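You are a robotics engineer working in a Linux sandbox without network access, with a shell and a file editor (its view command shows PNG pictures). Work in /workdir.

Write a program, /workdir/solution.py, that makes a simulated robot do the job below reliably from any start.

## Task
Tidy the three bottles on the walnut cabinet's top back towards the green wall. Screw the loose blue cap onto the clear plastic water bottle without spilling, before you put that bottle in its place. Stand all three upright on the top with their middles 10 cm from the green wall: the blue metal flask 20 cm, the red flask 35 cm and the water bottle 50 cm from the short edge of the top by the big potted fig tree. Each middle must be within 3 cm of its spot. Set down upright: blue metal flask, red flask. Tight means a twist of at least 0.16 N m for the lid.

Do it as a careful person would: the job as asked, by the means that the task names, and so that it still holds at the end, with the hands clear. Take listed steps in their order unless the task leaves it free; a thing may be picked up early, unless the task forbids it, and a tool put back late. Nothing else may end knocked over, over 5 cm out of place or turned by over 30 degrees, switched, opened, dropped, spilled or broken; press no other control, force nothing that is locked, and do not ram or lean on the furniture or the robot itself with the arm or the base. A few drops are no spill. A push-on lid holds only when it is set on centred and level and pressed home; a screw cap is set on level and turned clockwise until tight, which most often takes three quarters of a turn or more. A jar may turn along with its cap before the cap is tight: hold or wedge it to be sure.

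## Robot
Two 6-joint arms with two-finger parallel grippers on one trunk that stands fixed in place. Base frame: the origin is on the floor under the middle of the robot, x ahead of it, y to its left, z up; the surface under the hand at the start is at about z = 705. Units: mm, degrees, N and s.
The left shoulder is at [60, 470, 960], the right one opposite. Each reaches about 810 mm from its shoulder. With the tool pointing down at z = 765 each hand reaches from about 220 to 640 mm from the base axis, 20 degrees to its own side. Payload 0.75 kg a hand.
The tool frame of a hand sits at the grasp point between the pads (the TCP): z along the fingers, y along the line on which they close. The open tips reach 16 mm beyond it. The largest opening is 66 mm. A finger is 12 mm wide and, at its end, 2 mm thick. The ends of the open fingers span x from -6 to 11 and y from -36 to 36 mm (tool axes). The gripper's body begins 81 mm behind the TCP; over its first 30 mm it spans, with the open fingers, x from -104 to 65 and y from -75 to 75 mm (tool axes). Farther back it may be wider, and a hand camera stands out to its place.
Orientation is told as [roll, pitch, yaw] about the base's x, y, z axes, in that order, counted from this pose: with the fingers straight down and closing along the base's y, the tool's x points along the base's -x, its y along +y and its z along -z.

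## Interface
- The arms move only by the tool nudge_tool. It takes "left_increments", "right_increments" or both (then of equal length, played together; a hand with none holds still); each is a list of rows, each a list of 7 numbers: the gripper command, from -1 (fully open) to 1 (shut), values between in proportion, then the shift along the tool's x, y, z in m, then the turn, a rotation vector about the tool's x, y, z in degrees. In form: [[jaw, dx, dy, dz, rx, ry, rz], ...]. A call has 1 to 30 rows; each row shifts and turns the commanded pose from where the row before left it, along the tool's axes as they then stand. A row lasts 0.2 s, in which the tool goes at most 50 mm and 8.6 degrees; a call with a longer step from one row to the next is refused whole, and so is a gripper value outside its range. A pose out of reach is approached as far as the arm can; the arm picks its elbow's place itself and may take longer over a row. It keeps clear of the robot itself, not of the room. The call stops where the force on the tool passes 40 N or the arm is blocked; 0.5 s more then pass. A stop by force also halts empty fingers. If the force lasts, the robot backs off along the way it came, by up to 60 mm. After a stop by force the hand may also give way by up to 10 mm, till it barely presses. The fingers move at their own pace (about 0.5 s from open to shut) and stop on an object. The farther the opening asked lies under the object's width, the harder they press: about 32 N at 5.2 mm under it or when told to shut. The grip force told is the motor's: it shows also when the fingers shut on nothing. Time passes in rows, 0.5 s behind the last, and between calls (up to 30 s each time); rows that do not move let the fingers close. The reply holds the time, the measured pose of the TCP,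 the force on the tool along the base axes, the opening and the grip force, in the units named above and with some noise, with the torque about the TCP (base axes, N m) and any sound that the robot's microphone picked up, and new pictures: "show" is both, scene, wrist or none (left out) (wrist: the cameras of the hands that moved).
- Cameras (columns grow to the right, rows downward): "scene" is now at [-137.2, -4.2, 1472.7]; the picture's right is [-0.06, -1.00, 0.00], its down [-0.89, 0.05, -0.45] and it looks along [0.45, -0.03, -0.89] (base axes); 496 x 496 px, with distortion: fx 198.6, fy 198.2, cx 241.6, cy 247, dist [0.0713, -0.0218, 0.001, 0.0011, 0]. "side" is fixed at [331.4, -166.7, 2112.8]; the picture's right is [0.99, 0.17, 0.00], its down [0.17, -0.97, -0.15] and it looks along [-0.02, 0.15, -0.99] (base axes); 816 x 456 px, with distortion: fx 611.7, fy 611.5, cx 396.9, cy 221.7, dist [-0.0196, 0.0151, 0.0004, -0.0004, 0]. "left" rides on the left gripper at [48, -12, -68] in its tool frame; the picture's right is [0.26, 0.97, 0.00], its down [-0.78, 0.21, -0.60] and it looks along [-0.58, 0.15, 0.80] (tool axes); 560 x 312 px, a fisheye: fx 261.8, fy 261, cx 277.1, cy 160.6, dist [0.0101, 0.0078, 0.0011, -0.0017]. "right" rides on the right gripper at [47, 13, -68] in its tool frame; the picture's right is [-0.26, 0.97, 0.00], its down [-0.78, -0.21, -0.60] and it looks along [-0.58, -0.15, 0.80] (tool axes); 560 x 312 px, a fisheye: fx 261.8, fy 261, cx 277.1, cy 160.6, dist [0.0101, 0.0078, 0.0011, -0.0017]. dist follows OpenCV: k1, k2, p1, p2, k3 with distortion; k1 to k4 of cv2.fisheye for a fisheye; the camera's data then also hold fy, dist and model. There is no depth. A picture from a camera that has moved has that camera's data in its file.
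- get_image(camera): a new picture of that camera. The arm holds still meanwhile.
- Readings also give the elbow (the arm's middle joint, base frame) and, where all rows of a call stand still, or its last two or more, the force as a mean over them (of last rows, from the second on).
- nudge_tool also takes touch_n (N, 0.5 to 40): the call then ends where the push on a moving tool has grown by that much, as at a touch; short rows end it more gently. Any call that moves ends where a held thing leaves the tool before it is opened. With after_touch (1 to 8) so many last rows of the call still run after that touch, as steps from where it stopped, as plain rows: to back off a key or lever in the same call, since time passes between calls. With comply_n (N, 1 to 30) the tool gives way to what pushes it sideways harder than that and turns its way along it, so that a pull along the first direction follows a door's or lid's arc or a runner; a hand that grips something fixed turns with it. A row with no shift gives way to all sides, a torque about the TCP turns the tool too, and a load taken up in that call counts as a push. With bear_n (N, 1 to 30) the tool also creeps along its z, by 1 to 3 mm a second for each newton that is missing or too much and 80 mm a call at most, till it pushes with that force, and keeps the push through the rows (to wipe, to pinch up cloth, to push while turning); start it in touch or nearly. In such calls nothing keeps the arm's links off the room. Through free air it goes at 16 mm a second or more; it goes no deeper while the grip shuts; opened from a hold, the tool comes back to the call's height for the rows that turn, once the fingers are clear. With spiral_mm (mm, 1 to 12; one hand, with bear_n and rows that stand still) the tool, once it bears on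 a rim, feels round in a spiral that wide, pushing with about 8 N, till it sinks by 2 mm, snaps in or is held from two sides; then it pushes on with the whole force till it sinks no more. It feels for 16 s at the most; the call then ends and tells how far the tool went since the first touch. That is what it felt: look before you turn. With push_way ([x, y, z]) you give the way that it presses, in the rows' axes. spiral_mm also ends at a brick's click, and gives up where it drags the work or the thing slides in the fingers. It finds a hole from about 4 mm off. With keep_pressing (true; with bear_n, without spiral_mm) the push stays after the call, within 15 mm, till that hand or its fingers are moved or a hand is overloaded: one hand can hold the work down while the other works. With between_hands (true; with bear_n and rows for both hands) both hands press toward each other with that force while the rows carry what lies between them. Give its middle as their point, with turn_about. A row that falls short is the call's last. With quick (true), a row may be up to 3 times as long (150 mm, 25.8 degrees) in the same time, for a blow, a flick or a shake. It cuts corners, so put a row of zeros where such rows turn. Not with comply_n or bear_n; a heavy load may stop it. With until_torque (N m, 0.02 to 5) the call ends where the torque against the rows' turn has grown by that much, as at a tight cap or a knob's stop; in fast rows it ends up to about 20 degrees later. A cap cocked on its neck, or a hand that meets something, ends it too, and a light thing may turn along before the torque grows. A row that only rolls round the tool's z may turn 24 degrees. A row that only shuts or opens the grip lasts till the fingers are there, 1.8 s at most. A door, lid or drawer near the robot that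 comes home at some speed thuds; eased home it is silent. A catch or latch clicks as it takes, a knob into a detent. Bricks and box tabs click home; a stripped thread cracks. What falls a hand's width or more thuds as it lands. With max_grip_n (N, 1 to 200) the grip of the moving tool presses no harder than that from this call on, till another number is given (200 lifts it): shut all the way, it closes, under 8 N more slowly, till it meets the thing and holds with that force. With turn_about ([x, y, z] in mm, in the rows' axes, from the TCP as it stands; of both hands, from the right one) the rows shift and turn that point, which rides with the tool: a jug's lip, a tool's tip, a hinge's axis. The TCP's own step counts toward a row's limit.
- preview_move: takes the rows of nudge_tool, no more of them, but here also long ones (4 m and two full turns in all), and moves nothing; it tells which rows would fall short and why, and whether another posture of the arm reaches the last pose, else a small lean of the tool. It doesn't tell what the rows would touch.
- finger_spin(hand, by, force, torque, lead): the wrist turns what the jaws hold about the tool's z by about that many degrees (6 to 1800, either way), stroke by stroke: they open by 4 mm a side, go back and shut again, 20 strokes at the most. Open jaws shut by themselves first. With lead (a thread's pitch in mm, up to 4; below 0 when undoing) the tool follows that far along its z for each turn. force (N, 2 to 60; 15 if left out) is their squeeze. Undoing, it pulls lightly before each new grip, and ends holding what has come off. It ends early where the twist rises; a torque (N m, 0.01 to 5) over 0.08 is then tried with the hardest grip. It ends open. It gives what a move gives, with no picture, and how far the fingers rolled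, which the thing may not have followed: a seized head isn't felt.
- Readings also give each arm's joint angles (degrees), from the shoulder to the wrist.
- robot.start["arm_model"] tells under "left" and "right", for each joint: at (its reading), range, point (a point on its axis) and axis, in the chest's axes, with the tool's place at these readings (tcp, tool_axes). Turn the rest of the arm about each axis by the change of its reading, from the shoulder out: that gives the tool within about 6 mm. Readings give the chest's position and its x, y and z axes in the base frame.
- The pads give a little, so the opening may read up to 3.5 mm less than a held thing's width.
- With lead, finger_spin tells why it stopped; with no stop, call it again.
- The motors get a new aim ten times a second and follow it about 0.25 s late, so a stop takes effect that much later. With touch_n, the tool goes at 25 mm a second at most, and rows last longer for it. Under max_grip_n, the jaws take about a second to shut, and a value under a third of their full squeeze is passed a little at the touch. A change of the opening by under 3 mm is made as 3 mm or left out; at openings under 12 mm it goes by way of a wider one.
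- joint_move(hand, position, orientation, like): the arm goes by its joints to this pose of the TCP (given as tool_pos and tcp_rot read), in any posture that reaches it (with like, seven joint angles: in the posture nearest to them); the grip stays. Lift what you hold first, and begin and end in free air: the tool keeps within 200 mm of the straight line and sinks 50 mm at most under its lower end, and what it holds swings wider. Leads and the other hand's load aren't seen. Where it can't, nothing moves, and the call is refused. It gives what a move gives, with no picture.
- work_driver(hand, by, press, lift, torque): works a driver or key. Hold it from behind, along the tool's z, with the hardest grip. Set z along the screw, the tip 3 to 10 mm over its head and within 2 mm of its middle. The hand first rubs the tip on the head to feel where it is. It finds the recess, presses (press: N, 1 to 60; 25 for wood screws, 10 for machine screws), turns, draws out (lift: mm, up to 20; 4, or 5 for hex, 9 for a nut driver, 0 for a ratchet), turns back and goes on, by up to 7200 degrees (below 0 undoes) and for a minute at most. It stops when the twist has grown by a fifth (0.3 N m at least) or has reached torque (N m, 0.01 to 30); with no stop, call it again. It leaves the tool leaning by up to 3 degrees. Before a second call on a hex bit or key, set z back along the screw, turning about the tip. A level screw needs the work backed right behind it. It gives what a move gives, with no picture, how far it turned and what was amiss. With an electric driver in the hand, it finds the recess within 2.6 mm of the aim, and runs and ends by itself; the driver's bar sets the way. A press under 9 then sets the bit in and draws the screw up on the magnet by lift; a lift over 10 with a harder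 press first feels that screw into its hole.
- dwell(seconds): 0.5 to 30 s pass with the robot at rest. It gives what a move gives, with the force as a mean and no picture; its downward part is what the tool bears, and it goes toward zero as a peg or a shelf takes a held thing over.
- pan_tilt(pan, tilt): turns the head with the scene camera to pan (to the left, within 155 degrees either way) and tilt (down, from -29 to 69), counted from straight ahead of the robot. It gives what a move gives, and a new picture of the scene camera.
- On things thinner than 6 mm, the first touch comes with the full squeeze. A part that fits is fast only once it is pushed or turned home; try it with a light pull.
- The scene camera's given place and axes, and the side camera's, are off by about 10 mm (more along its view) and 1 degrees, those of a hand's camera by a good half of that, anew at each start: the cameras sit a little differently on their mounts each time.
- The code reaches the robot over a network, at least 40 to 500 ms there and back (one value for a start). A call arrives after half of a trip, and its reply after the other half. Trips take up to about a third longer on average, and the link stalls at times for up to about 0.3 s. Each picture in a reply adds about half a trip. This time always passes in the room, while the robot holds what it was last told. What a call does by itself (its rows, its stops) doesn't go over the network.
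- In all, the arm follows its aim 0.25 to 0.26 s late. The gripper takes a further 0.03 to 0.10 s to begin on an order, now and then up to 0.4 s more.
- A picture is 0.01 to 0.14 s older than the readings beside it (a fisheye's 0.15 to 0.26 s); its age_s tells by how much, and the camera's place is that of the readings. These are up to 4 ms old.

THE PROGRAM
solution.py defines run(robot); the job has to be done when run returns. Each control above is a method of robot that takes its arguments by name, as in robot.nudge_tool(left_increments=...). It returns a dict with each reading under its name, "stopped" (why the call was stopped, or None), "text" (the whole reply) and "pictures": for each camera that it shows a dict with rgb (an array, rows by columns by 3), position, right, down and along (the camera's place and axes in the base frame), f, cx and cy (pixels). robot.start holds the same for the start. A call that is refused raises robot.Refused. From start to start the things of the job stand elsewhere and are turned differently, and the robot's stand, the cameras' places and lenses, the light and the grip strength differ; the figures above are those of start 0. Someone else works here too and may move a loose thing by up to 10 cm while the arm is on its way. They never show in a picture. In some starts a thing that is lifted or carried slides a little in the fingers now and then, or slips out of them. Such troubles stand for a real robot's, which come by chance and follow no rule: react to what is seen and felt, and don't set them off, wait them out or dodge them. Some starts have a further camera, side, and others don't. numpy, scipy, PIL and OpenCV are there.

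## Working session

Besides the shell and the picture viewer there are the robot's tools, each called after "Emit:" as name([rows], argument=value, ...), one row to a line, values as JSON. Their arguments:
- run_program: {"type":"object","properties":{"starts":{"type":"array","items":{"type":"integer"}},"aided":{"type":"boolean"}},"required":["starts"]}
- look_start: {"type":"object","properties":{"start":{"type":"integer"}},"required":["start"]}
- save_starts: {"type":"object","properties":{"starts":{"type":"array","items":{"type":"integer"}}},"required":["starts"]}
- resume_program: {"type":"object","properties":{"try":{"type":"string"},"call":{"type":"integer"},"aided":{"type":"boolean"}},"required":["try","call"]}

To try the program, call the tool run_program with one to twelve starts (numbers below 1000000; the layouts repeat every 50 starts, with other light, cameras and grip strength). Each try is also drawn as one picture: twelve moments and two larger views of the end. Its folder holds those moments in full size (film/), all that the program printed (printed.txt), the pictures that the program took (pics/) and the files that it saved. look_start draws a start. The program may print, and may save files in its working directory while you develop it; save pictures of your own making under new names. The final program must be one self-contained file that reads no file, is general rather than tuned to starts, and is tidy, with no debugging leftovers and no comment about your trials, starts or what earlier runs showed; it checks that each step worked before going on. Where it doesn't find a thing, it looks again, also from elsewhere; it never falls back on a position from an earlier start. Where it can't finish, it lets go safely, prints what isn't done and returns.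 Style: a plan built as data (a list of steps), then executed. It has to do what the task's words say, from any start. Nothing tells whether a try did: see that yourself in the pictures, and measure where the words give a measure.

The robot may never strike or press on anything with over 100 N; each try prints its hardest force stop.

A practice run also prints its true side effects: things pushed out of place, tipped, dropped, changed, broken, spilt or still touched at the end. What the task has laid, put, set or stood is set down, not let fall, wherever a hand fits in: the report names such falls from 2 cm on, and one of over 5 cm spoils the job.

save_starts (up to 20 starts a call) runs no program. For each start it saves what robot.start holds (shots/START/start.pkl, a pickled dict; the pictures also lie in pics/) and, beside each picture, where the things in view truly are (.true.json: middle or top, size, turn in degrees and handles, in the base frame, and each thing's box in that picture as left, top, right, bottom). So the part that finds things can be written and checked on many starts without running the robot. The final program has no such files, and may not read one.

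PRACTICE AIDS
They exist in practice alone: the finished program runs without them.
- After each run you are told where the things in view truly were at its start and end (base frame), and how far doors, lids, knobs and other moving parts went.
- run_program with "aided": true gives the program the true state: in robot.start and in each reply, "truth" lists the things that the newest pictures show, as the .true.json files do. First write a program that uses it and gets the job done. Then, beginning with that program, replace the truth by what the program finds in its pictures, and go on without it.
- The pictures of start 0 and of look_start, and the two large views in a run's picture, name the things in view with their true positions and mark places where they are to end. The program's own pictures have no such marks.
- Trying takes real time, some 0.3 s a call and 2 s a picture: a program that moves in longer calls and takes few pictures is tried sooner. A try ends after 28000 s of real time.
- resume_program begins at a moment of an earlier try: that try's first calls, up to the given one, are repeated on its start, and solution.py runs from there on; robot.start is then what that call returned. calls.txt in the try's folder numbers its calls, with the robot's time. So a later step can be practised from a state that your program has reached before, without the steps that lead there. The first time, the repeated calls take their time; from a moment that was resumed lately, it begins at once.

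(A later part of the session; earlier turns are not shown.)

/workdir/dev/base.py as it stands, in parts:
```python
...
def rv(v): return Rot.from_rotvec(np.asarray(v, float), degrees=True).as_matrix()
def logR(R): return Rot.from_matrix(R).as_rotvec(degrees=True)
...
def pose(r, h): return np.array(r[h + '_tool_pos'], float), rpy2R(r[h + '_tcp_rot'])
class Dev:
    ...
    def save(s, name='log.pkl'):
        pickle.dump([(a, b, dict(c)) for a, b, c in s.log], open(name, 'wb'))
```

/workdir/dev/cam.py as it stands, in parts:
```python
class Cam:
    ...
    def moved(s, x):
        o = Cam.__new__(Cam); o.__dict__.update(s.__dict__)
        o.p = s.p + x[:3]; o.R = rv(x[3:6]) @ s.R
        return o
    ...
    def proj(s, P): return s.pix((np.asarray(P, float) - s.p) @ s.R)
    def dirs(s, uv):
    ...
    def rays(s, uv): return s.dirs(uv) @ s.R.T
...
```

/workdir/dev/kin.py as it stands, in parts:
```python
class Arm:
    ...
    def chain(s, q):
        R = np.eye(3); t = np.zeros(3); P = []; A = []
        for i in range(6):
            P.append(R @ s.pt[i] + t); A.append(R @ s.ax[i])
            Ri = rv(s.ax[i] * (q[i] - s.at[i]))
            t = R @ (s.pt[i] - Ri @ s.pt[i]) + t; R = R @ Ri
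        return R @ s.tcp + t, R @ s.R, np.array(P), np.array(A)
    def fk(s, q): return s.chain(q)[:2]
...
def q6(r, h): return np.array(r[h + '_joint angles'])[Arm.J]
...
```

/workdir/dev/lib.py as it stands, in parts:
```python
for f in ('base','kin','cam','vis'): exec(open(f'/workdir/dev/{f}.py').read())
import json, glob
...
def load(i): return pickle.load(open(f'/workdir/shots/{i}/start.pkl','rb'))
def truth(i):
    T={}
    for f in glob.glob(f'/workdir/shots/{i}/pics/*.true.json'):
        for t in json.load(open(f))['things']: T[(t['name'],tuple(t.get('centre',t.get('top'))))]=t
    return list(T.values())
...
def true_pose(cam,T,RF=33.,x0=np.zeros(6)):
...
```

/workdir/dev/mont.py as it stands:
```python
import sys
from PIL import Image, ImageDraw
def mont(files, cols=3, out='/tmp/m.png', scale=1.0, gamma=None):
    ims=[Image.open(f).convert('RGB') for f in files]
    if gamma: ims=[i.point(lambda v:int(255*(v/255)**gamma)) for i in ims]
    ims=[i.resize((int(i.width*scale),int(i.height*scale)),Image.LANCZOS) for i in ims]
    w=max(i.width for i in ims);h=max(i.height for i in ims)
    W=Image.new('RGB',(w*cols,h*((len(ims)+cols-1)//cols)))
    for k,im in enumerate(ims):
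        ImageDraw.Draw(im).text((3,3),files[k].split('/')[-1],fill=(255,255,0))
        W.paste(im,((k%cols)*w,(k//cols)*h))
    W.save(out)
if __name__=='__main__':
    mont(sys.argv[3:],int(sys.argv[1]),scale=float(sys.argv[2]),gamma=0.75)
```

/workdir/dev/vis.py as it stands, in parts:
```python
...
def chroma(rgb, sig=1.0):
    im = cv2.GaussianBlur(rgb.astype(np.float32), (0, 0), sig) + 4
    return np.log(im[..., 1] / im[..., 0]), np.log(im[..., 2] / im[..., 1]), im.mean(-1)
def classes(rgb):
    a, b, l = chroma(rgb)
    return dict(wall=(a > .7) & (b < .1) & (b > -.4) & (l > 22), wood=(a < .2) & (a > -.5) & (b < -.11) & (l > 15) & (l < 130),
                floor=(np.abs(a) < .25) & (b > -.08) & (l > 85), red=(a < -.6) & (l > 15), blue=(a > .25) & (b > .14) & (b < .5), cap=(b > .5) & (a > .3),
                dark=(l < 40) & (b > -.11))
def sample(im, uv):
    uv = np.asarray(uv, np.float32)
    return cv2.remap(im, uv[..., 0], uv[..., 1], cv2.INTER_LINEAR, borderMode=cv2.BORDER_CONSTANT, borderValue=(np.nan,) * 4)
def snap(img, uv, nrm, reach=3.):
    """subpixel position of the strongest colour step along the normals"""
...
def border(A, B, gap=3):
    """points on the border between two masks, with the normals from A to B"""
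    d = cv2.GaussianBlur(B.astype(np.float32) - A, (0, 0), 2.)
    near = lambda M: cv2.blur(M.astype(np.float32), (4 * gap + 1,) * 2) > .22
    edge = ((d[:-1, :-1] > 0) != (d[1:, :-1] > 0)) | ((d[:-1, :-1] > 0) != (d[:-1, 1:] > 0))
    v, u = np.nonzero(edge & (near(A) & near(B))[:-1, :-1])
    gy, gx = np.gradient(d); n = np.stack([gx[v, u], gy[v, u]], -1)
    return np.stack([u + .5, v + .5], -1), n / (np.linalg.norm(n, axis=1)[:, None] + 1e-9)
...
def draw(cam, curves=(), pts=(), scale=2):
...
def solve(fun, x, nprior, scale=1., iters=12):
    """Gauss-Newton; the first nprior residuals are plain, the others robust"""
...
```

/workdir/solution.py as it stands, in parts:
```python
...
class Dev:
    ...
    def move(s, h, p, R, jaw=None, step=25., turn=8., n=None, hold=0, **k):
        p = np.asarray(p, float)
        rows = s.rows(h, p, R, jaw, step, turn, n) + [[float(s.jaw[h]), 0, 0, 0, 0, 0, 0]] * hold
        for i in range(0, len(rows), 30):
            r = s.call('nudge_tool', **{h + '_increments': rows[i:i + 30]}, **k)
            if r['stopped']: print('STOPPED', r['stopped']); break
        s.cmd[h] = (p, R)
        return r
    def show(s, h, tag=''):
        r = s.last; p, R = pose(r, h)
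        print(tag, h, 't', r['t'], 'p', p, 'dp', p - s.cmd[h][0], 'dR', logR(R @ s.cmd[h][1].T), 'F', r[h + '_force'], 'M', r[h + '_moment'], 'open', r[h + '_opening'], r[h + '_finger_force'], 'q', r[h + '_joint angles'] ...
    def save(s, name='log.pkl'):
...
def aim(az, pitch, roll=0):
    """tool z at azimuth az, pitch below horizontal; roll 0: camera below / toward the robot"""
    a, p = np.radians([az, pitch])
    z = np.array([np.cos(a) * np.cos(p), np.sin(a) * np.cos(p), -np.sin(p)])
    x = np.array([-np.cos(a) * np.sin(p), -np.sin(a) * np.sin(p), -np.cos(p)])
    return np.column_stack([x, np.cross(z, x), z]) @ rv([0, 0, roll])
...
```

Emit:
run_program(starts=[1,4,6], aided=true)

```text
start 1: the program ran to its end; ended at 148 s after 114 calls; force stops 0; side effects: none; picture: runs/005_start1/film.png
truly, at the start (base frame, mm): vacuum flask middle [295.0, 269.0, 806.0], turned -97.0 degrees; narrow walnut top top [410.0, 69.0, 705.0], turned -90.0 degrees; vacuum flask middle [262.0, 71.0, 806.0], turned 54.0 degrees; water bottle middle [379.0, -59.0, 811.0], turned 108.0 degrees; flask cap middle [262.0, 71.0, 906.0], turned 54.0 degrees; flask cap middle [295.0, 269.0, 906.0], turned -97.0 degrees; lid middle [333.0, -180.0, 711.0], turned -90.0 degrees
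truly, at the end (base frame, mm): vacuum flask middle [295.0, 269.0, 806.0], turned -97.0 degrees; narrow walnut top top [410.0, 69.0, 705.0], turned -90.0 degrees; vacuum flask middle [262.0, 71.0, 806.0], turned 54.0 degrees; water bottle middle [379.0, -59.0, 811.0], turned 108.0 degrees; flask cap middle [295.0, 269.0, 906.0], turned -97.0 degrees; flask cap middle [262.0, 71.0, 906.0], turned 54.0 degrees; lid middle [333.0, -180.0, 711.0], turned -90.0 degrees

start 4: the program ran to its end; ended at 124 s after 114 calls; force stops 0; side effects: none; picture: runs/005_start4/film.png
truly, at the start (base frame, mm): vacuum flask middle [412.0, 239.0, 806.0], turned 113.0 degrees; narrow walnut top top [460.0, 19.0, 705.0], turned -90.0 degrees; vacuum flask middle [330.0, 115.0, 806.0], turned 154.0 degrees; water bottle middle [331.0, -58.0, 811.0], turned -112.0 degrees; flask cap middle [330.0, 115.0, 906.0], turned 154.0 degrees; flask cap middle [412.0, 239.0, 906.0], turned 113.0 degrees; lid middle [350.0, -191.0, 711.0], turned -90.0 degrees
truly, at the end (base frame, mm): vacuum flask middle [412.0, 239.0, 806.0], turned 113.0 degrees; narrow walnut top top [460.0, 19.0, 705.0], turned -90.0 degrees; vacuum flask middle [330.0, 115.0, 806.0], turned 154.0 degrees; water bottle middle [331.0, -58.0, 811.0], turned -112.0 degrees; flask cap middle [412.0, 239.0, 906.0], turned 113.0 degrees; flask cap middle [330.0, 115.0, 906.0], turned 154.0 degrees; lid middle [350.0, -191.0, 711.0], turned -90.0 degrees

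start 6: the program ran to its end; ended at 121 s after 114 calls; force stops 0; side effects: none; picture: runs/005_start6/film.png
truly, at the start (base frame, mm): vacuum flask middle [291.0, 260.0, 806.0], turned -175.0 degrees; narrow walnut top top [410.0, 18.0, 705.0], turned -90.0 degrees; vacuum flask middle [363.0, 84.0, 806.0], turned -146.0 degrees; water bottle middle [323.0, -21.0, 811.0], turned 63.0 degrees; flask cap middle [291.0, 260.0, 906.0], turned -175.0 degrees; flask cap middle [363.0, 84.0, 906.0], turned -146.0 degrees; lid middle [300.0, -108.0, 711.0], turned -90.0 degrees
truly, at the end (base frame, mm): vacuum flask middle [291.0, 260.0, 806.0], turned -175.0 degrees; narrow walnut top top [410.0, 18.0, 705.0], turned -90.0 degrees; vacuum flask middle [363.0, 84.0, 806.0], turned -146.0 degrees; water bottle middle [323.0, -21.0, 811.0], turned 63.0 degrees; flask cap middle [291.0, 260.0, 906.0], turned -175.0 degrees; flask cap middle [363.0, 84.0, 906.0], turned -146.0 degrees; lid middle [300.0, -108.0, 711.0], turned -90.0 degrees
```

```bash
cd /workdir && cat > dev/posefit.py <<'E'
exec(open('/workdir/dev/lib.py').read())
out={}
for st in (1,4,6):
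    L=pickle.load(open(f'/workdir/runs/005_start{st}/log.pkl','rb')); T=truth(st); s0=L[0][2]
    for h in ('left','right'):
        rows=[]
        for i,(n,k,r) in enumerate(L):
            if n=='get_image' and k['camera']==h and k['tag']=='pose':
                rd=L[i-1][2]; cam=Cam(r['pictures'][h]); kk,x,info=true_pose(cam,T)
                good=info['sd'][3:].max()<.3 and info['sd'][:3].max()<2 and info['inl'][0]>.7*info['inl'][1] and info['inl'][0]>20
                rows.append(dict(q=q6(rd,h),cam=(cam.p,cam.R),true=(kk.p,kk.R),x=x,good=good,sd=info['sd'],pose=pose(rd,h),F=rd[h+'_force'],i=i))
        out[st,h]=(rows,{k:v for k,v in s0.items() if k!='pictures'})
        print(st,h,sum(r['good'] for r in rows),len(rows))
pickle.dump(out,open('/workdir/dev/poses.pkl','wb'))
for r in out[1,'right'][0]:
    if r['good']: print(r['q'],r['x'], r['sd'])
E
time python3 dev/posefit.py
```

```text
1 left 11 22
1 right 10 22
4 left 16 22
4 right 12 22
6 left 16 22
6 right 10 22
[57.3 27.6 60.6  1.3 77.5 -6.4] [-17.1   3.7   0.3   4.    2.9  -5.1] [0.3 0.5 0.3 0.  0.1 0. ]
[ 55.    1.7 101.7   3.2  58.3  33.1] [-49.8   7.7 -84.4  10.1  -7.2   1.9] [0.4 0.6 0.3 0.1 0.1 0.1]
[ 65.6  49.4  15.9  -0.5 106.3  14.7] [-14.6   5.7  17.1   6.6   1.5  -3.9] [0.2 0.2 0.4 0.  0.  0. ]
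[60.3 20.7 78.2 -0.6 62.2 18.6] [-15.9   7.3   4.    4.2   3.2  -5.9] [0.2 0.4 0.3 0.  0.  0. ]
[66.7 30.4 53.   1.2 82.6 17.8] [-16.1   6.5   2.7   3.5   3.5  -4.8] [0.2 0.2 0.3 0.  0.  0. ]
[ 54.5 -16.5 117.    1.2  51.7  38.8] [-10.   11.3   6.4   5.    3.5  -5.2] [0.3 0.4 0.3 0.  0.  0. ]
[ 54.2  -8.9 113.1   0.3  59.4  40.7] [-9.5 12.6  5.1  4.4  2.8 -5.8] [0.3 0.4 0.3 0.  0.  0. ]
[ 56.5  -5.3 111.5   1.3  49.2   2.6] [-15.8   7.4   0.5   4.5   3.3  -5.8] [0.3 0.8 0.3 0.  0.  0. ]
[58.3  8.8 96.1 -2.5 41.   0.7] [-14.9   6.3   0.1   4.9   3.9  -5.3] [0.2 0.4 0.2 0.  0.  0. ]
[ 54.9   0.5 100.6   3.8  57.4 -17.5] [-17.5   2.5  -0.4   4.3   3.2  -5.6] [0.4 1.  0.5 0.  0.1 0.1]
real	0m18.467s
user	0m18.006s
sys	0m0.477s
```

```bash
cd /workdir && cat > /tmp/a.py <<'E'
exec(open('/workdir/dev/lib.py').read())
D=pickle.load(open('/workdir/dev/poses.pkl','rb'))
np.set_printoptions(precision=2)
for (st,h),(rows,s0) in D.items():
    arm=Arm(s0,h); rows=[r for r in rows if r['good']]
    fkerr=np.array([arm.fk(r['q'])[0]-r['pose'][0] for r in rows])
    def pred(r,x):
        p,R=r['pose']; cp,cR=r['cam']; mp=R.T@(cp-p)+x[6:9]; mR=rv(x[9:12])@R.T@cR
        p0,Ra,P,A=arm.chain(r['q'])
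        com=[(P[1]+P[2])/2,(P[2]+P[4])/2,(P[4]+p0)/2]; m=[.8,.8,.9]
        tau=np.array([sum(np.cross(c-P[j],[0,0,-9.8*mm])@A[j] for c,mm,lk in zip(com,m,(1,2,5)) if lk>=j) for j in range(6)])/1000
        dq=x[:6]+tau*np.array([0,x[12],x[13],x[14],x[14],0])
        p1,Rb=arm.fk(r['q']+dq); p=p+p1-p0; R=Rb@Ra.T@R
        return p+R@mp,R@mR
    def res(x):
        o=[x[:6]/3,x[6:9]/4,x[9:12]/.6,x[12:15]/np.array([.3,.5,1])]
        for r in rows:
            p,R=pred(r,x); o+=[(r['true'][0]-p)/1.,logR(r['true'][1]@R.T)/.25]
        return np.concatenate(o)
    x,f,cov=solve(res,np.zeros(15),15,1.5,30)
    e=f[15:].reshape(-1,6)*[1,1,1,.25,.25,.25]
    print(st,h,'dq',x[:6],'mount',x[6:12],'sag',x[12:],'\n    mad',1.48*np.median(np.abs(e),0),'raw mad',1.48*np.median(np.abs([r['x'] for r in rows]-np.median([r['x'] for r in rows],0)),0),'fk',np.abs(fkerr).max())
    r=rows[0]; print('    nominal mount',r['pose'][1].T@(r['cam'][0]-r['pose'][0]), logR(r['pose'][1].T@r['cam'][1]))
E
python3 /tmp/a.py
```

```text
1 left dq [-0.21 -1.81  1.59  1.91 -2.3  -3.2 ] mount [-1.71  3.54  3.16 -0.02 -0.33  0.05] sag [ 0.1  -0.09  0.29] 
    mad [0.52 1.77 0.84 0.34 0.14 0.15] raw mad [2.31 1.42 0.54 0.36 0.64 0.39] fk 0.6945342020671887
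    nominal mount [ 48.38 -14.51 -67.76] [-31.13 -23.95  72.44]
1 right dq [-0.25 -1.6   0.29  3.19 -1.82  4.96] mount [ 6.83  6.01  2.1  -0.04 -0.01  0.12] sag [ 0.07  0.17 -0.04] 
    mad [1.3  0.85 1.02 0.13 0.14 0.14] raw mad [1.81 1.41 3.25 0.64 0.46 0.71] fk 0.44632923587130335
    nominal mount [ 47.17  12.2  -67.39] [-25.69 -33.41 100.84]
4 left dq [ 0.85  0.07 -0.17 -2.5   0.27  0.19] mount [ 3.63 -4.67 -9.09 -0.23 -0.2   0.06] sag [ 0.01 -0.06  0.43] 
    mad [1.09 0.84 0.56 0.08 0.08 0.2 ] raw mad [2.31 1.69 0.88 0.31 0.35 0.39] fk 0.8261797895804648
    nominal mount [ 49.07 -13.48 -68.36] [-31.26 -24.05  72.47]
4 right dq [ 1.05  0.21 -1.38 -2.13  1.36 -1.6 ] mount [ 3.02 -0.4  -5.13  0.41  0.32 -0.04] sag [-0.   -0.01  0.78] 
    mad [1.47 1.17 0.5  0.09 0.09 0.15] raw mad [3.19 1.52 1.23 0.22 0.13 0.26] fk 0.5965633479759163
    nominal mount [ 47.38  11.89 -67.52] [-25.73 -33.47 100.72]
6 left dq [-0.87 -0.72 -0.32  1.53  0.57 -1.52] mount [-2.64 -5.66 -7.94 -0.08  0.24  0.16] sag [0.04 0.02 0.63] 
    mad [0.5  0.53 0.76 0.07 0.15 0.08] raw mad [4.28 2.41 0.68 0.18 0.22 0.22] fk 0.9511193699933074
    nominal mount [ 48.63 -14.76 -67.91] [-31.17 -24.18  72.38]
6 right dq [ 2.33  0.29  0.03 -4.78 -1.49  3.63] mount [-2.18  4.24 -0.47 -0.47 -0.25  0.05] sag [ 0.   -0.02 -0.11] 
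    mad [0.72 1.29 0.76 0.14 0.09 0.11] raw mad [3.66 1.8  1.23 0.57 0.47 1.04] fk 0.6364556154410366
    nominal mount [ 47.66  11.51 -67.32] [-25.66 -33.33 100.78]
```

```bash
cd /workdir && cat > /tmp/a.py <<'E'
exec(open('/workdir/dev/lib.py').read())
tiles=[]
for st,h in ((4,'left'),(4,'right')):
    L=pickle.load(open(f'/workdir/runs/005_start{st}/log.pkl','rb'))
    P=[(r['pictures'][h]['rgb'],L[i-1][2][h+'_opening']) for i,(n,k,r) in enumerate(L) if n=='get_image' and k['camera']==h and k['tag']=='jaw']
    print([o for _,o in P])
    tiles.append(np.hstack([(255*(P[j][0]/255.)**.6).astype(np.uint8) for j in (0,2,4)]))
Image.fromarray(np.vstack(tiles)).save('/tmp/m.png')
E
python3 /tmp/a.py
```

```text
[66.0, 49.9, 33.0, 16.1, 4.0]
[66.0, 49.9, 33.0, 16.1, 4.0]
```

View /tmp/m.png

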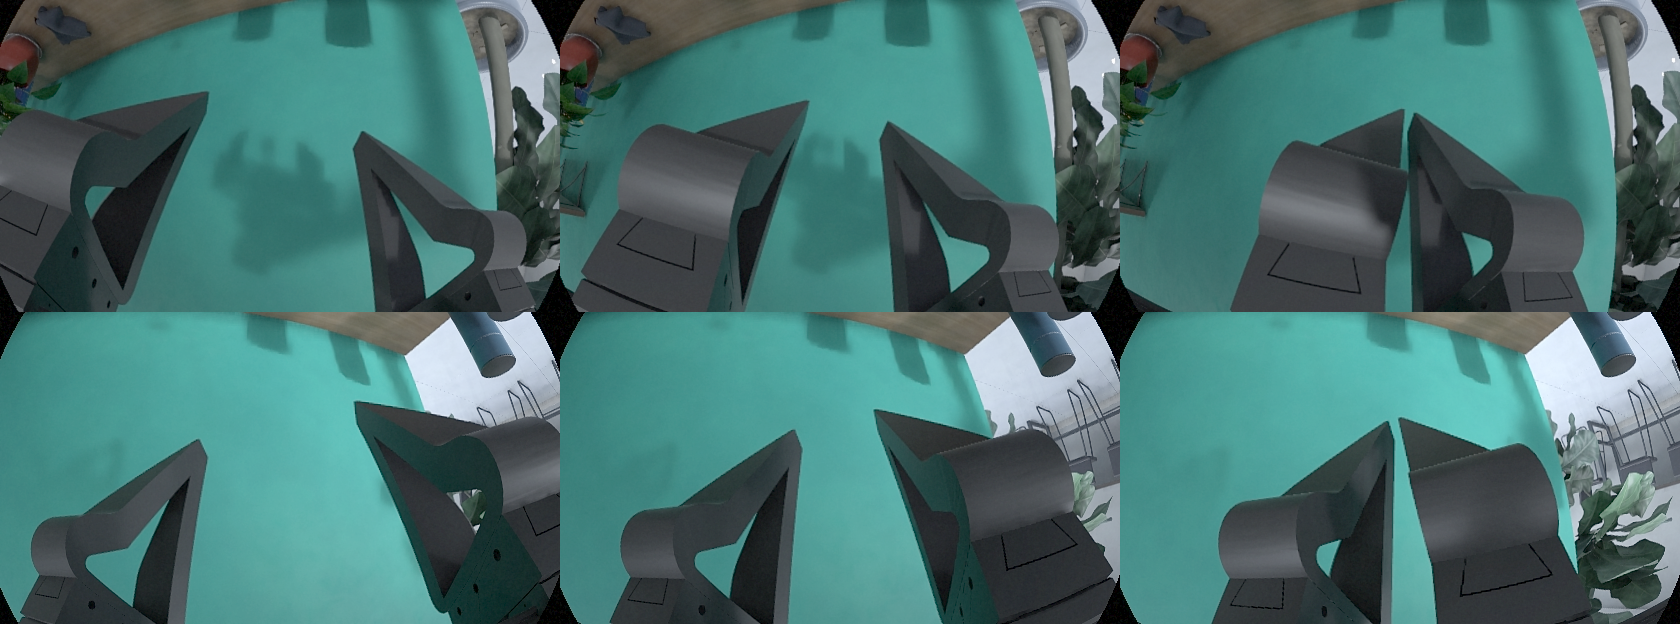

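```bash
cd /workdir && cat > dev/fingerfit.py <<'E'
exec(open('/workdir/dev/lib.py').read())
np.set_printoptions(precision=2)
M0={(1,'left'):[-1.71,3.54,3.16,-.02,-.33,.05],(1,'right'):[6.83,6.01,2.1,-.04,-.01,.12],(4,'left'):[3.63,-4.67,-9.09,-.23,-.2,.06],(4,'right'):[3.02,-.4,-5.13,.41,.32,-.04],(6,'left'):[-2.64,-5.66,-7.94,-.08,.24,.16],(6,'right'):[-2.18,4.24,-.47,-.47,-.25,.05]}
S={}
for (st,h),m in M0.items():
    L=pickle.load(open(f'/workdir/runs/005_start{st}/log.pkl','rb')); S[st,h]=[]
    for i,(n,k,r) in enumerate(L):
        if n=='get_image' and k['camera']==h and k['tag']=='jaw' and L[i-1][2][h+'_opening']>45:
            rd=L[i-1][2]; p,R=pose(rd,h); c=Cam(r['pictures'][h]); c.p=R.T@(c.p-p); c.R=R.T@c.R
            S[st,h].append((c,rd[h+'_opening']))
# first guess from hand-picked corners
c=S[4,'left'][0][0].moved(np.array(M0[4,'left']))
def tri(u0,u1,d):
    r0,r1=c.rays(np.array([u0,u1],float)); t=np.linalg.lstsq(np.column_stack([r0,-r1]),-np.array([0,d,0.]),rcond=None)[0]; return c.p+r0*t[0]
print('A',tri((208,92),(248,101),16.5),tri((362,131),(328,122),-16.5)); print('B',tri((207,106),(247,115),16.5),tri((353,148),(320,140),-16.5))
def on_y(u,y):
    r=c.rays(np.array(u,float)); return c.p+r*(y-c.p[1])/r[1]
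print('A',on_y((208,92),-33),on_y((362,131),33),'B',on_y((207,106),-33),on_y((353,148),33),'C',on_y((135,285),-33),on_y((375,305),33))
pickle.dump((S,M0),open('/tmp/S.pkl','wb'))
E
python3 dev/fingerfit.py
```

```text
A [  7.9  -35.59  18.65] [ 6.53 31.96 19.19]
B [  2.99 -34.74  16.  ] [-3.17 31.83 19.47]
A [ 14.74 -33.     3.57] [ 5.62 33.   21.15] B [  8.39 -33.     5.59] [-4.42 33.   21.69] C [  5.75 -33.   -59.87] [-19.8  33.  -47.5]
```

```bash
cd /workdir && cat > dev/fingerfit2.py <<'E'
exec(open('/workdir/dev/lib.py').read())
np.set_printoptions(precision=2)
S,M0=pickle.load(open('/tmp/S.pkl','rb'))
keys=list(S)
# silhouette points against the wall
def contour(c):
    C=classes(c.rgb); a,b,l=chroma(c.rgb); g=c.rgb[...,1].astype(np.float32)
    wall=C['wall']&(l>.55*np.median(l[C['wall']]))
    uv,n=border(wall,~wall); img=cv2.GaussianBlur(c.rgb.astype(np.float32),(0,0),.7)
    uv,st=snap(img,uv,n,2.5); return uv[st>8]
U={k:[contour(c) for c,o in S[k]] for k in keys}
m0=np.array([7,0,18, -4,0,18, -18,0,-45, 7,1.5,18, 14,14,-25.])
def segs(m,o):
    out=[]
    for sg in (-1,1):
        P=m.reshape(5,3)*[1,sg,1]+[0,sg*o/2,0]; out+=[(P[0],P[1]),(P[1],P[2]),(P[3],P[4])]
    return out
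def assign(c,o,uv,m,tol):
    r=c.rays(uv); best=[]
    for P,Q in segs(m,o):
        a=P-c.p;b=Q-c.p;a/=np.linalg.norm(a);b/=np.linalg.norm(b);n=np.cross(a,b);L=np.arcsin(np.linalg.norm(n));n/=np.linalg.norm(n)
        t=np.arctan2(r@np.cross(n,a),r@a); d=np.abs(r@n)*262; best.append(np.where((t>3/262)&(t<L-3/262),d,99))
    best=np.array(best); k=best.argmin(0); k[best.min(0)>tol]=-1
    return k
x=np.r_[m0,np.concatenate([M0[k] for k in keys])]; x0=x.copy()
sig=np.r_[[5,3,5,5,3,5,20,10,.01,5,3,.01,20,20,.01],np.tile([1,1,1,.4,.4,.4],6)]
for tol in (14,10,6,4,2,1.5,1):
    A={k:[assign(c.moved(x[15+6*i:21+6*i]),o,uv,x[:15],tol) for (c,o),uv in zip(S[k],U[k])] for i,k in enumerate(keys)}
    def res(x):
        out=[(x-x0)/sig]
        for i,k in enumerate(keys):
            for (c,o),uv,a in zip(S[k],U[k],A[k]):
                c=c.moved(x[15+6*i:21+6*i]); r=c.rays(uv)
                for j,(P,Q) in enumerate(segs(x[:15],o)):
                    n=np.cross(P-c.p,Q-c.p); n/=np.linalg.norm(n); out.append(r[a==j]@n*262)
        return np.concatenate(out)
    x,f,cov=solve(res,x,len(x),.5,6)
    print(tol,len(f),np.median(np.abs(f[len(x):])))
print(x[:15].reshape(5,3)); print(np.sqrt(np.diag(cov))[:15].reshape(5,3)*.3); print((x-x0)[15:].reshape(6,6))
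tiles=[]
for i in (0,1,2,3):
    k=keys[i]; c,o=S[k][0]; c=c.moved(x[15+6*i:21+6*i]); s=np.linspace(0,1,15)[:,None]
    tiles.append(draw(c,[P+s*(Q-P) for P,Q in segs(x[:15],o)],[U[k][0][A[k][0]>=0][::3]],2)[100:620,150:950])
Image.fromarray(np.vstack([np.hstack(tiles[:2]),np.hstack(tiles[2:])])).save('/tmp/m.png')
E
time python3 dev/fingerfit2.py
```

```text
14 5952 0.17574247749470026
10 7511 0.1661997513312774
6 7523 0.16510306930375473
4 7519 0.16485318223605877
2 7506 0.16430493133791768
1.5 7505 0.1640935264693249
1 7458 0.1613145131406135
[[  6.9    0.25  19.24]
 [ -1.46   0.02  18.67]
 [-23.44   6.01 -45.  ]
 [  8.77   1.27  18.  ]
 [ 17.76  19.3  -25.  ]]
[[1.5  0.05 0.2 ]
 [0.15 0.02 0.16]
 [0.14 0.03 0.  ]
 [0.15 0.09 0.  ]
 [0.13 0.09 0.  ]]
[[ 0.36  1.66  1.51  0.11 -0.3  -0.01]
 [-2.    3.43  2.15  0.1   0.18  1.17]
 [ 0.37  1.65  0.25  0.17  0.04 -0.94]
 [-0.03  2.09 -5.12 -0.15 -0.01  0.27]
 [ 0.21  1.62 -0.1   0.12  0.01 -0.69]
 [ 0.93  1.2   1.22 -0.3  -0.09 -0.11]]
real	0m7.415s
user	0m9.527s
sys	0m0.158s
```

View /tmp/m.png

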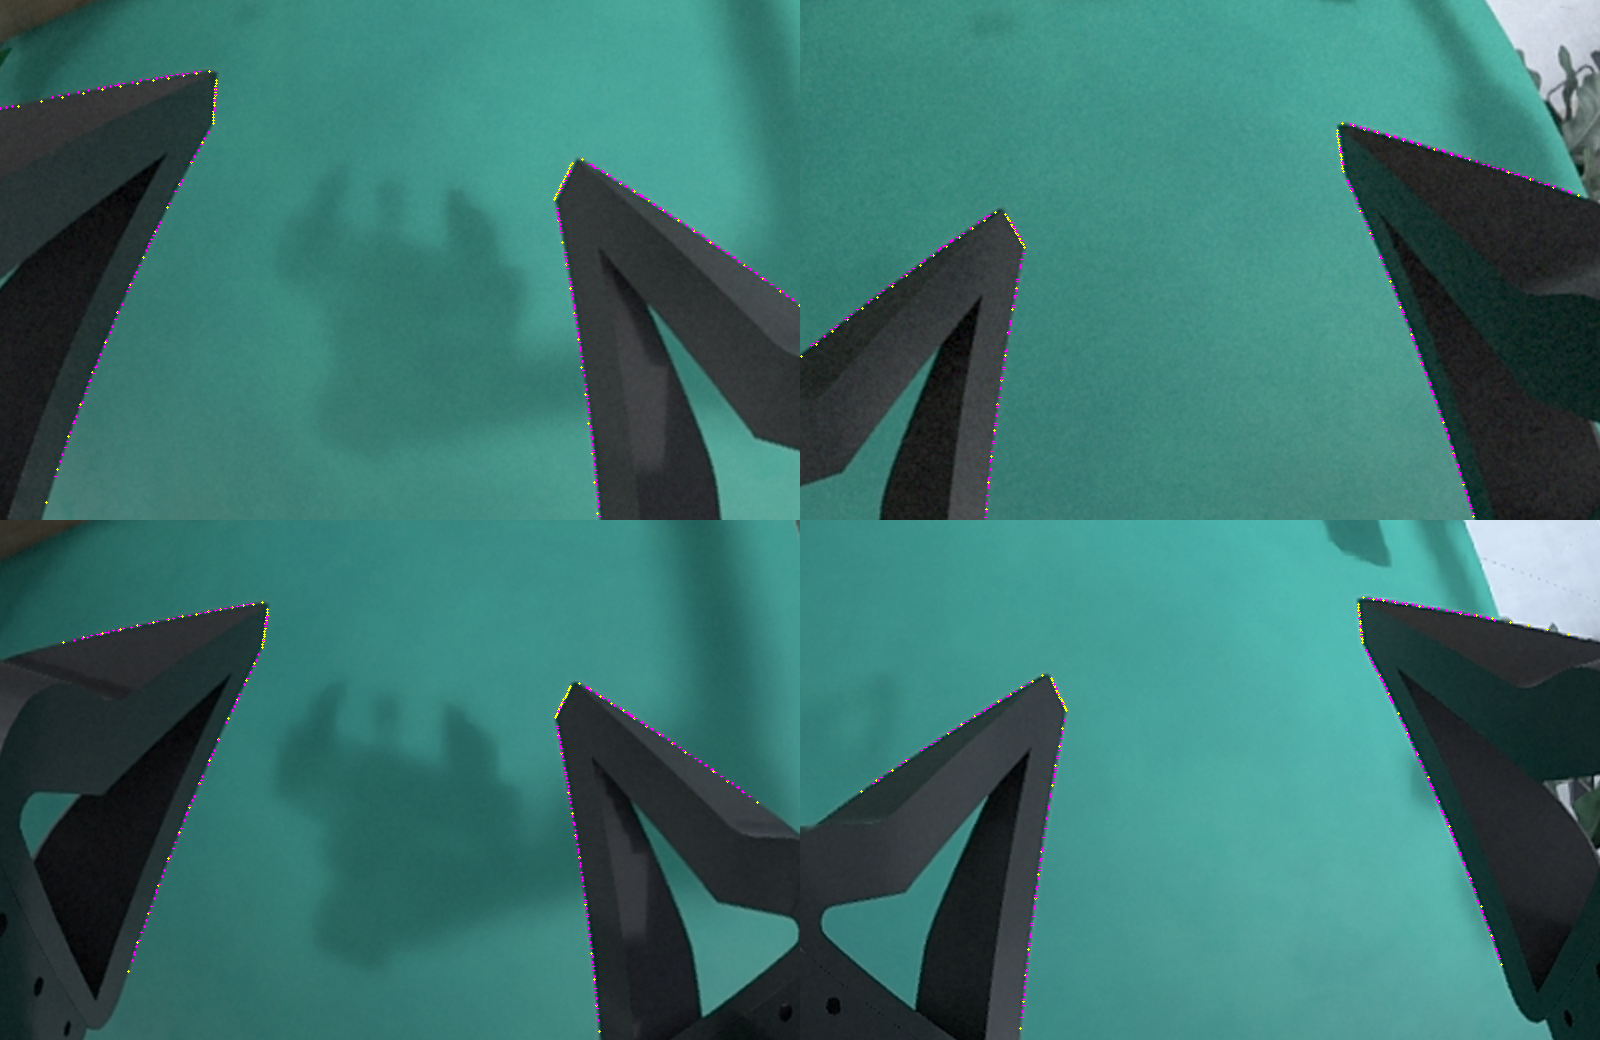

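```bash
cd /workdir && cat > dev/fing.py <<'E'
FINGER = np.array([[[7.5, .25, 16.33], [-1.46, .02, 15.72]], [[-1.46, .02, 15.72], [-23.44, 6.01, -47.95]], [[8.77, 1.27, 15.05], [17.76, 19.3, -27.95]]])
def finger_edges(o): return np.concatenate([FINGER * [1, s, 1] + [0, s * o / 2, 0] for s in (-1, 1)])
def in_tool(pic, r, h):
    p, R = pose(r, h); c = Cam(pic); c.p = R.T @ (c.p - p); c.R = R.T @ c.R
    return c
def fit_mount(c, o):
    C = classes(c.rgb); l = c.rgb.mean(-1); wall = C['wall'] & (l > .55 * np.median(l[C['wall']]))
    uv, n = border(wall, ~wall); uv, st = snap(cv2.GaussianBlur(c.rgb.astype(np.float32), (0, 0), .7), uv, n, 2.5); uv = uv[st > 8]
    E = finger_edges(o); P = np.concatenate([a + np.linspace(0, 1, 10)[:, None] * (b - a) * min(1, 35 / np.linalg.norm(b - a)) for a, b in E])
    m = np.ones(wall.shape, np.uint8); iu = np.clip(np.round(uv).astype(int), 0, np.array(wall.shape[::-1]) - 1); m[iu[:, 1], iu[:, 0]] = 0
    dist = np.minimum(cv2.distanceTransform(m, cv2.DIST_L2, 3), 12)
    g = np.arange(-16, 16.1, 1.5); G = np.stack(np.meshgrid(g, g, g), -1).reshape(-1, 3)
    cost = np.nan_to_num(sample(dist, c.proj(P[None] - G[:, None])), nan=12).mean(1)
    x = np.r_[G[cost.argmin()], 0, 0, 0]
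    for tol in (6, 3, 1.5):
        k = c.moved(x); r = k.rays(uv); own = []
        for a, b in E:
            a, b = [(v - k.p) / np.linalg.norm(v - k.p) for v in (a, b)]; n = np.cross(a, b); L = np.arcsin(np.linalg.norm(n)); n /= np.linalg.norm(n)
            t = np.arctan2(r @ np.cross(n, a), r @ a); own.append(c.dirs(uv[(t > .012) & (t < L - .012) & (np.abs(r @ n) * c.f[0] < tol)]))
        def res(x):
            k = c.moved(x); out = [x[:3] / 8, x[3:] / .3]
            for (a, b), d in zip(E, own):
                n = np.cross(a - k.p, b - k.p); out.append(d @ (k.R.T @ n) / np.linalg.norm(n) * c.f[0] * .5)
            return np.concatenate(out)
        x, f, cov = solve(res, x, 6, .3)
    return c.moved(x), x, [len(d) for d in own], np.median(np.abs(f[6:])) * 2
E
sed -i "s/for f in ('base','kin','cam','vis')/for f in ('base','kin','cam','vis','fing')/" dev/lib.py
cat > dev/exp.py <<'E'
class Exp(Dev):
    """aided helper: keeps the map from true finger pose to readings"""
    def __init__(s, robot, st):
        Dev.__init__(s, robot); s.T = truth(st); s.mount = {}; s.err = {h: (np.zeros(3), np.eye(3)) for h in ('left', 'right')}; s.x0 = {h: np.zeros(6) for h in s.err}
        s.arm = {h: Arm(load(st), h) for h in s.err}
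        if os.path.exists('/workdir/dev/state%d.pkl' % st): s.mount, s.err, s.x0 = pickle.load(open('/workdir/dev/state%d.pkl' % st, 'rb'))
        s.st = st
    def keep(s): pickle.dump((s.mount, s.err, s.x0), open('state%d.pkl' % s.st, 'wb'))
    def shot(s, h, show='wrist'):
        r = s.move(h, *s.cmd[h], n=2, show=show)
        for t in r.get('truth', []):
            if 'centre' in t and t['name'] in ('lid', 'flask cap', 'water bottle', 'vacuum flask'):
                same = [u for u in s.T if u['name'] == t['name']]
                min(same, key=lambda u: np.linalg.norm(np.subtract(u['centre'], t['centre']))).update(t)
        return r
    def fingers(s, h):
        r = s.shot(h); c, x, n, e = fit_mount(in_tool(r['pictures'][h], r, h), r[h + '_opening']); s.mount[h] = (c.p, c.R); print('mount', h, x, n, round(e, 2))
    def locate(s, h):
        r = s.shot(h); k, x, info = true_pose(Cam(r['pictures'][h]), s.T, x0=s.x0[h]); s.x0[h] = x
        mp, mR = s.mount[h]; R = k.R @ mR.T; p = k.p - R @ mp; pr, Rr = pose(r, h)
        s.err[h] = (p - pr, R @ Rr.T); print('locate', h, 'dp', p - pr, 'dR', logR(R @ Rr.T), info['n'], info['inl'], 'sd', info['sd'].round(2).tolist())
        return k
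    def true(s, h):
        p, R = pose(s.last, h); return p + s.err[h][0], s.err[h][1] @ R
    def go(s, h, p, R, fine=0, **k):
        pt, Rt = np.asarray(p, float) - s.err[h][0], s.err[h][1].T @ R
        off = getattr(s, 'off', {}).get(h, np.zeros(3))
        r = s.move(h, pt + off, Rt, hold=1, **k)
        for i in range(8 if fine else 0):
            pr, Rr = pose(r, h); e = pt - pr
            if np.abs(e).max() < fine: break
            r = s.move(h, s.cmd[h][0] + .7 * e, rv(.5 * logR(Rt @ Rr.T)) @ s.cmd[h][1], n=1, hold=2)
        return r
    def shift(s, h, v, **k): return s.move(h, s.cmd[h][0] + v, s.cmd[h][1], **k)
    def tell(s, h, tag=''):
        r = s.last; p, R = s.true(h)
        print(tag, '#%d' % (len(s.log) - 1), h, 'true', p, 'lag', pose(r, h)[0] - s.cmd[h][0], 'F', r[h + '_force'], 'M', r[h + '_moment'], 'open', r[h + '_opening'], r[h + '_finger_force'], 'q', q6(r, h))
    def things(s, r, *names):
        for t in r['truth']:
            if t['name'] in names: print('    ', t['name'], t['centre'], 'yaw', t['yaw'], 'tilt', t['tilt'])
def azim(h, p): return np.degrees(np.arctan2(p[1] - (470 if h == 'left' else -470), p[0] - 60))
def horiz(az): return np.array([np.cos(np.radians(az)), np.sin(np.radians(az)), 0])
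E
cat > mk.sh <<'E'
#!/bin/bash
cd /workdir; (echo "exec(open('/workdir/dev/lib.py').read())"; cat dev/exp.py "$@") > solution.py
E
cat > dev/e4.py <<'E'
def run(robot):
    d = Exp(robot, 4); h = 'left'
    d.move('right', [300, -250, 1100], aim(25, 50)); d.fingers('right')
    d.move(h, [400, 150, 1100], aim(-35, 50)); d.fingers(h)
    f = np.array([412, 239, 0.]); az = azim(h, f); R = aim(az, 58); u = horiz(az)
    d.go(h, f + [0, 0, 1010] - 30 * u, aim(az, 80)); d.locate(h)
    d.go(h, f + [0, 0, 965] + 8 * u, R); d.locate(h)
    d.go(h, f + [0, 0, 950] + 8 * u, R, fine=.6); d.tell(h); d.locate(h); d.tell(h); d.keep()
    for k in range(8):
        d.shift(h, [0, 0, -7], step=3, hold=1); d.tell(h)
        if k % 2: d.things(d.shot(h), 'flask cap')
    d.move(h, *d.cmd[h], jaw=1, n=4); d.tell(h, 'shut'); d.things(d.shot(h), 'flask cap')
    d.shift(h, [0, 0, 50], step=8, hold=1); d.tell(h, 'lift'); d.things(d.shot(h, 'both'), 'flask cap', 'vacuum flask')
    d.shift(h, [100, -80, 0], step=15, hold=1); d.tell(h, 'carry'); d.things(d.shot(h, 'both'), 'flask cap', 'vacuum flask')
    d.save()
E
./mk.sh dev/e4.py
```

```text
(no output)
```

Emit:
run_program(starts=[4], aided=true)

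```text
start 4: the program ran to its end; ended at 49 s after 36 calls; force stops 0; side effects: flask/cap is still touched; picture: runs/006_start4/film.png
truly, at the start (base frame, mm): vacuum flask middle [412.0, 239.0, 806.0], turned 113.0 degrees; narrow walnut top top [460.0, 19.0, 705.0], turned -90.0 degrees; vacuum flask middle [330.0, 115.0, 806.0], turned 154.0 degrees; water bottle middle [331.0, -58.0, 811.0], turned -112.0 degrees; flask cap middle [330.0, 115.0, 906.0], turned 154.0 degrees; flask cap middle [412.0, 239.0, 906.0], turned 113.0 degrees; lid middle [350.0, -191.0, 711.0], turned -90.0 degrees
truly, at the end (base frame, mm): vacuum flask middle [510.0, 161.0, 847.0], turned 114.0 degrees; narrow walnut top top [460.0, 19.0, 705.0], turned -90.0 degrees; vacuum flask middle [330.0, 115.0, 806.0], turned 154.0 degrees; water bottle middle [331.0, -58.0, 811.0], turned -112.0 degrees; flask cap middle [508.0, 161.0, 946.0], turned 114.0 degrees; flask cap middle [330.0, 115.0, 906.0], turned 154.0 degrees; lid middle [350.0, -191.0, 711.0], turned -90.0 degrees
true [428.9 231.5 939.9] lag [ 2.3 -2.3 12.8] F [0.5, 0.1, 11.2] M [0.32, 0.3, 0.06] open 66.0 0.0 q [ 31.9   0.2 119.    5.4  27.8  -2.9]
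     flask cap [411.0, 239.0, 906.0] yaw 113.0 tilt 0
     flask cap [330.0, 115.0, 906.0] yaw 154.0 tilt 0
 #22 left true [427.9 231.9 928.5] lag [ 1.3 -1.9  8.4] F [0.5, -1.6, 7.2] M [0.24, 0.31, -0.01] open 66.0 0.1 q [ 31.9   1.4 119.8   5.8  26.5  -3.2]
 #23 left true [428.6 233.1 921. ] lag [ 2.  -0.7  7.9] F [1.9, 0.4, 8.1] M [0.17, 0.33, -0.05] open 66.0 0.0 q [ 31.9   2.1 120.5   5.4  25.   -3.1]
     flask cap [412.0, 239.0, 906.0] yaw 113.0 tilt 0
     flask cap [330.0, 115.0, 906.0] yaw 154.0 tilt 0
 #25 left true [428.9 232.2 913.7] lag [ 2.3 -1.6  7.6] F [1.2, 0.1, 7.6] M [0.26, 0.34, -0.07] open 66.0 0.1 q [ 32.    3.  121.1   5.3  23.5  -3. ]
 #26 left true [429.1 231.9 907.6] lag [ 2.5 -1.9  8.5] F [1.8, 0.5, 8.5] M [0.25, 0.34, -0.05] open 66.0 0.0 q [ 32.    3.8 121.5   5.7  22.3  -3.4]
     flask cap [411.0, 238.0, 906.0] yaw 113.0 tilt 0
     flask cap [330.0, 115.0, 906.0] yaw 154.0 tilt 0
 #28 left true [429.5 231.6 900.1] lag [ 2.9 -2.2  8. ] F [1.7, -0.1, 7.6] M [0.26, 0.33, -0.04] open 66.0 0.0 q [ 32.    4.8 122.    6.1  20.9  -3.9]
 #29 left true [429.2 231.5 893.6] lag [ 2.6 -2.3  8.5] F [1.0, -0.6, 8.0] M [0.25, 0.33, -0.09] open 66.0 0.0 q [ 32.    5.5 122.5   6.5  19.6  -4.2]
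     flask cap [411.0, 238.0, 906.0] yaw 113.0 tilt 0
     flask cap [330.0, 115.0, 906.0] yaw 154.0 tilt 0
shut #31 left true [429.2 232.  893.1] lag [ 2.6 -1.8  8. ] F [-1.6, 3.0, 3.9] M [-0.23, -0.15, 0.03] open 62.5 32.3 q [ 32.    5.6 122.5   6.3  19.6  -3.8]
     flask cap [410.0, 237.0, 906.0] yaw 113.0 tilt 1
     flask cap [330.0, 115.0, 906.0] yaw 154.0 tilt 0
lift #33 left true [423.6 235.4 920.3] lag [ -3.    1.6 -14.8] F [2.3, -1.0, -13.0] M [-0.27, -0.33, 0.06] open 62.5 31.7 q [ 32.    2.3 119.2   4.6  29.2  -2.1]
     vacuum flask [405.0, 243.0, 835.0] yaw 113.0 tilt 1
     vacuum flask [330.0, 115.0, 806.0] yaw 154.0 tilt 0
     flask cap [405.0, 241.0, 934.0] yaw 113.0 tilt 1
     flask cap [330.0, 115.0, 906.0] yaw 154.0 tilt 0
carry #35 left true [526.6 155.6 933.4] lag [ 0.   1.8 -1.7] F [-14.0, 11.9, -3.9] M [-0.28, -0.31, 0.05] open 62.5 31.2 q [33.6 22.5 87.7  2.2 38.5  1.7]
     vacuum flask [510.0, 161.0, 847.0] yaw 114.0 tilt 2
     vacuum flask [330.0, 115.0, 806.0] yaw 154.0 tilt 0
     flask cap [508.0, 162.0, 946.0] yaw 114.0 tilt 2
     flask cap [330.0, 115.0, 906.0] yaw 154.0 tilt 0
```

```bash
cd /workdir; head -16 runs/006_start4/printed.txt | cut -c1-220; cd runs/006_start4/pics; ls *.png | tr '\n' ' '; python3 /workdir/dev/mont.py 3 1 $(ls *_left.png | sed -n '5p;7p;9p;10p;12p') $(ls *_scene.png | tail -1)
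```

```text
mount right [  3.6   1.3 -13.2   0.2   0.2   0.2] [17, 152, 85, 14, 221, 87] 0.08
mount left [  4.5  -2.4 -11.9   0.   -0.2  -0.7] [14, 155, 94, 12, 171, 139] 0.1
locate left dp [ 1.2 -0.  -0.5] dR [ 2.3 -1.7 -1.8] [189, 126, 119] (85, 93) sd [0.15, 0.17, 0.14, 0.03, 0.03, 0.03]
locate left dp [-0.2 -3.4 -1.2] dR [ 2.4 -1.7 -2.1] [67, 61, 162] (47, 48) sd [0.12, 0.11, 0.1, 0.03, 0.03, 0.02]
 #17 left true [417.1 232.3 950. ] lag [-2.  -1.   3.9] F [-3.4, 0.3, 2.6] M [0.31, 0.31, -0.06] open 66.0 0.1 q [ 32.1  -0.6 118.3   5.   30.6  -2.2]
locate left dp [ 7.3 -2.9 -6.2] dR [ 2.4 -1.5 -1.9] [52, 63, 158] (16, 20) sd [0.27, 0.12, 0.2, 0.03, 0.03, 0.03]
 #18 left true [424.6 232.8 945. ] lag [-2.  -1.   3.9] F [-4.7, 1.2, 3.2] M [0.26, 0.3, -0.06] open 66.0 0.1 q [ 32.1  -0.5 118.3   5.   30.5  -2.2]
 #19 left true [426.7 232.4 941.5] lag [ 0.1 -1.4  7.4] F [-0.2, -1.9, 8.1] M [0.27, 0.32, -0.07] open 66.0 0.0 q [ 32.    0.  118.7   5.3  29.2  -2.7]
 #20 left true [428.9 231.5 939.9] lag [ 2.3 -2.3 12.8] F [0.5, 0.1, 11.2] M [0.32, 0.3, 0.06] open 66.0 0.0 q [ 31.9   0.2 119.    5.4  27.8  -2.9]
     flask cap [411.0, 239.0, 906.0] yaw 113.0 tilt 0
     flask cap [330.0, 115.0, 906.0] yaw 154.0 tilt 0
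 #22 left true [427.9 231.9 928.5] lag [ 1.3 -1.9  8.4] F [0.5, -1.6, 7.2] M [0.24, 0.31, -0.01] open 66.0 0.1 q [ 31.9   1.4 119.8   5.8  26.5  -3.2]
 #23 left true [428.6 233.1 921. ] lag [ 2.  -0.7  7.9] F [1.9, 0.4, 8.1] M [0.17, 0.33, -0.05] open 66.0 0.0 q [ 31.9   2.1 120.5   5.4  25.   -3.1]
     flask cap [412.0, 239.0, 906.0] yaw 113.0 tilt 0
     flask cap [330.0, 115.0, 906.0] yaw 154.0 tilt 0
 #25 left true [428.9 232.2 913.7] lag [ 2.3 -1.6  7.6] F [1.2, 0.1, 7.6] M [0.26, 0.34, -0.07] open 66.0 0.1 q [ 32.    3.  121.1   5.3  23.5  -3. ]
000_left.png 000_right.png 000_scene.png 000_side.png 002_right.png 005_left.png 007_left.png 010_left.png 022_left.png 025_left.png 029_left.png 033_left.png 037_left.png 039_left.png 042_left.png 042_scene.png 044_left.png 044_scene.png 
```

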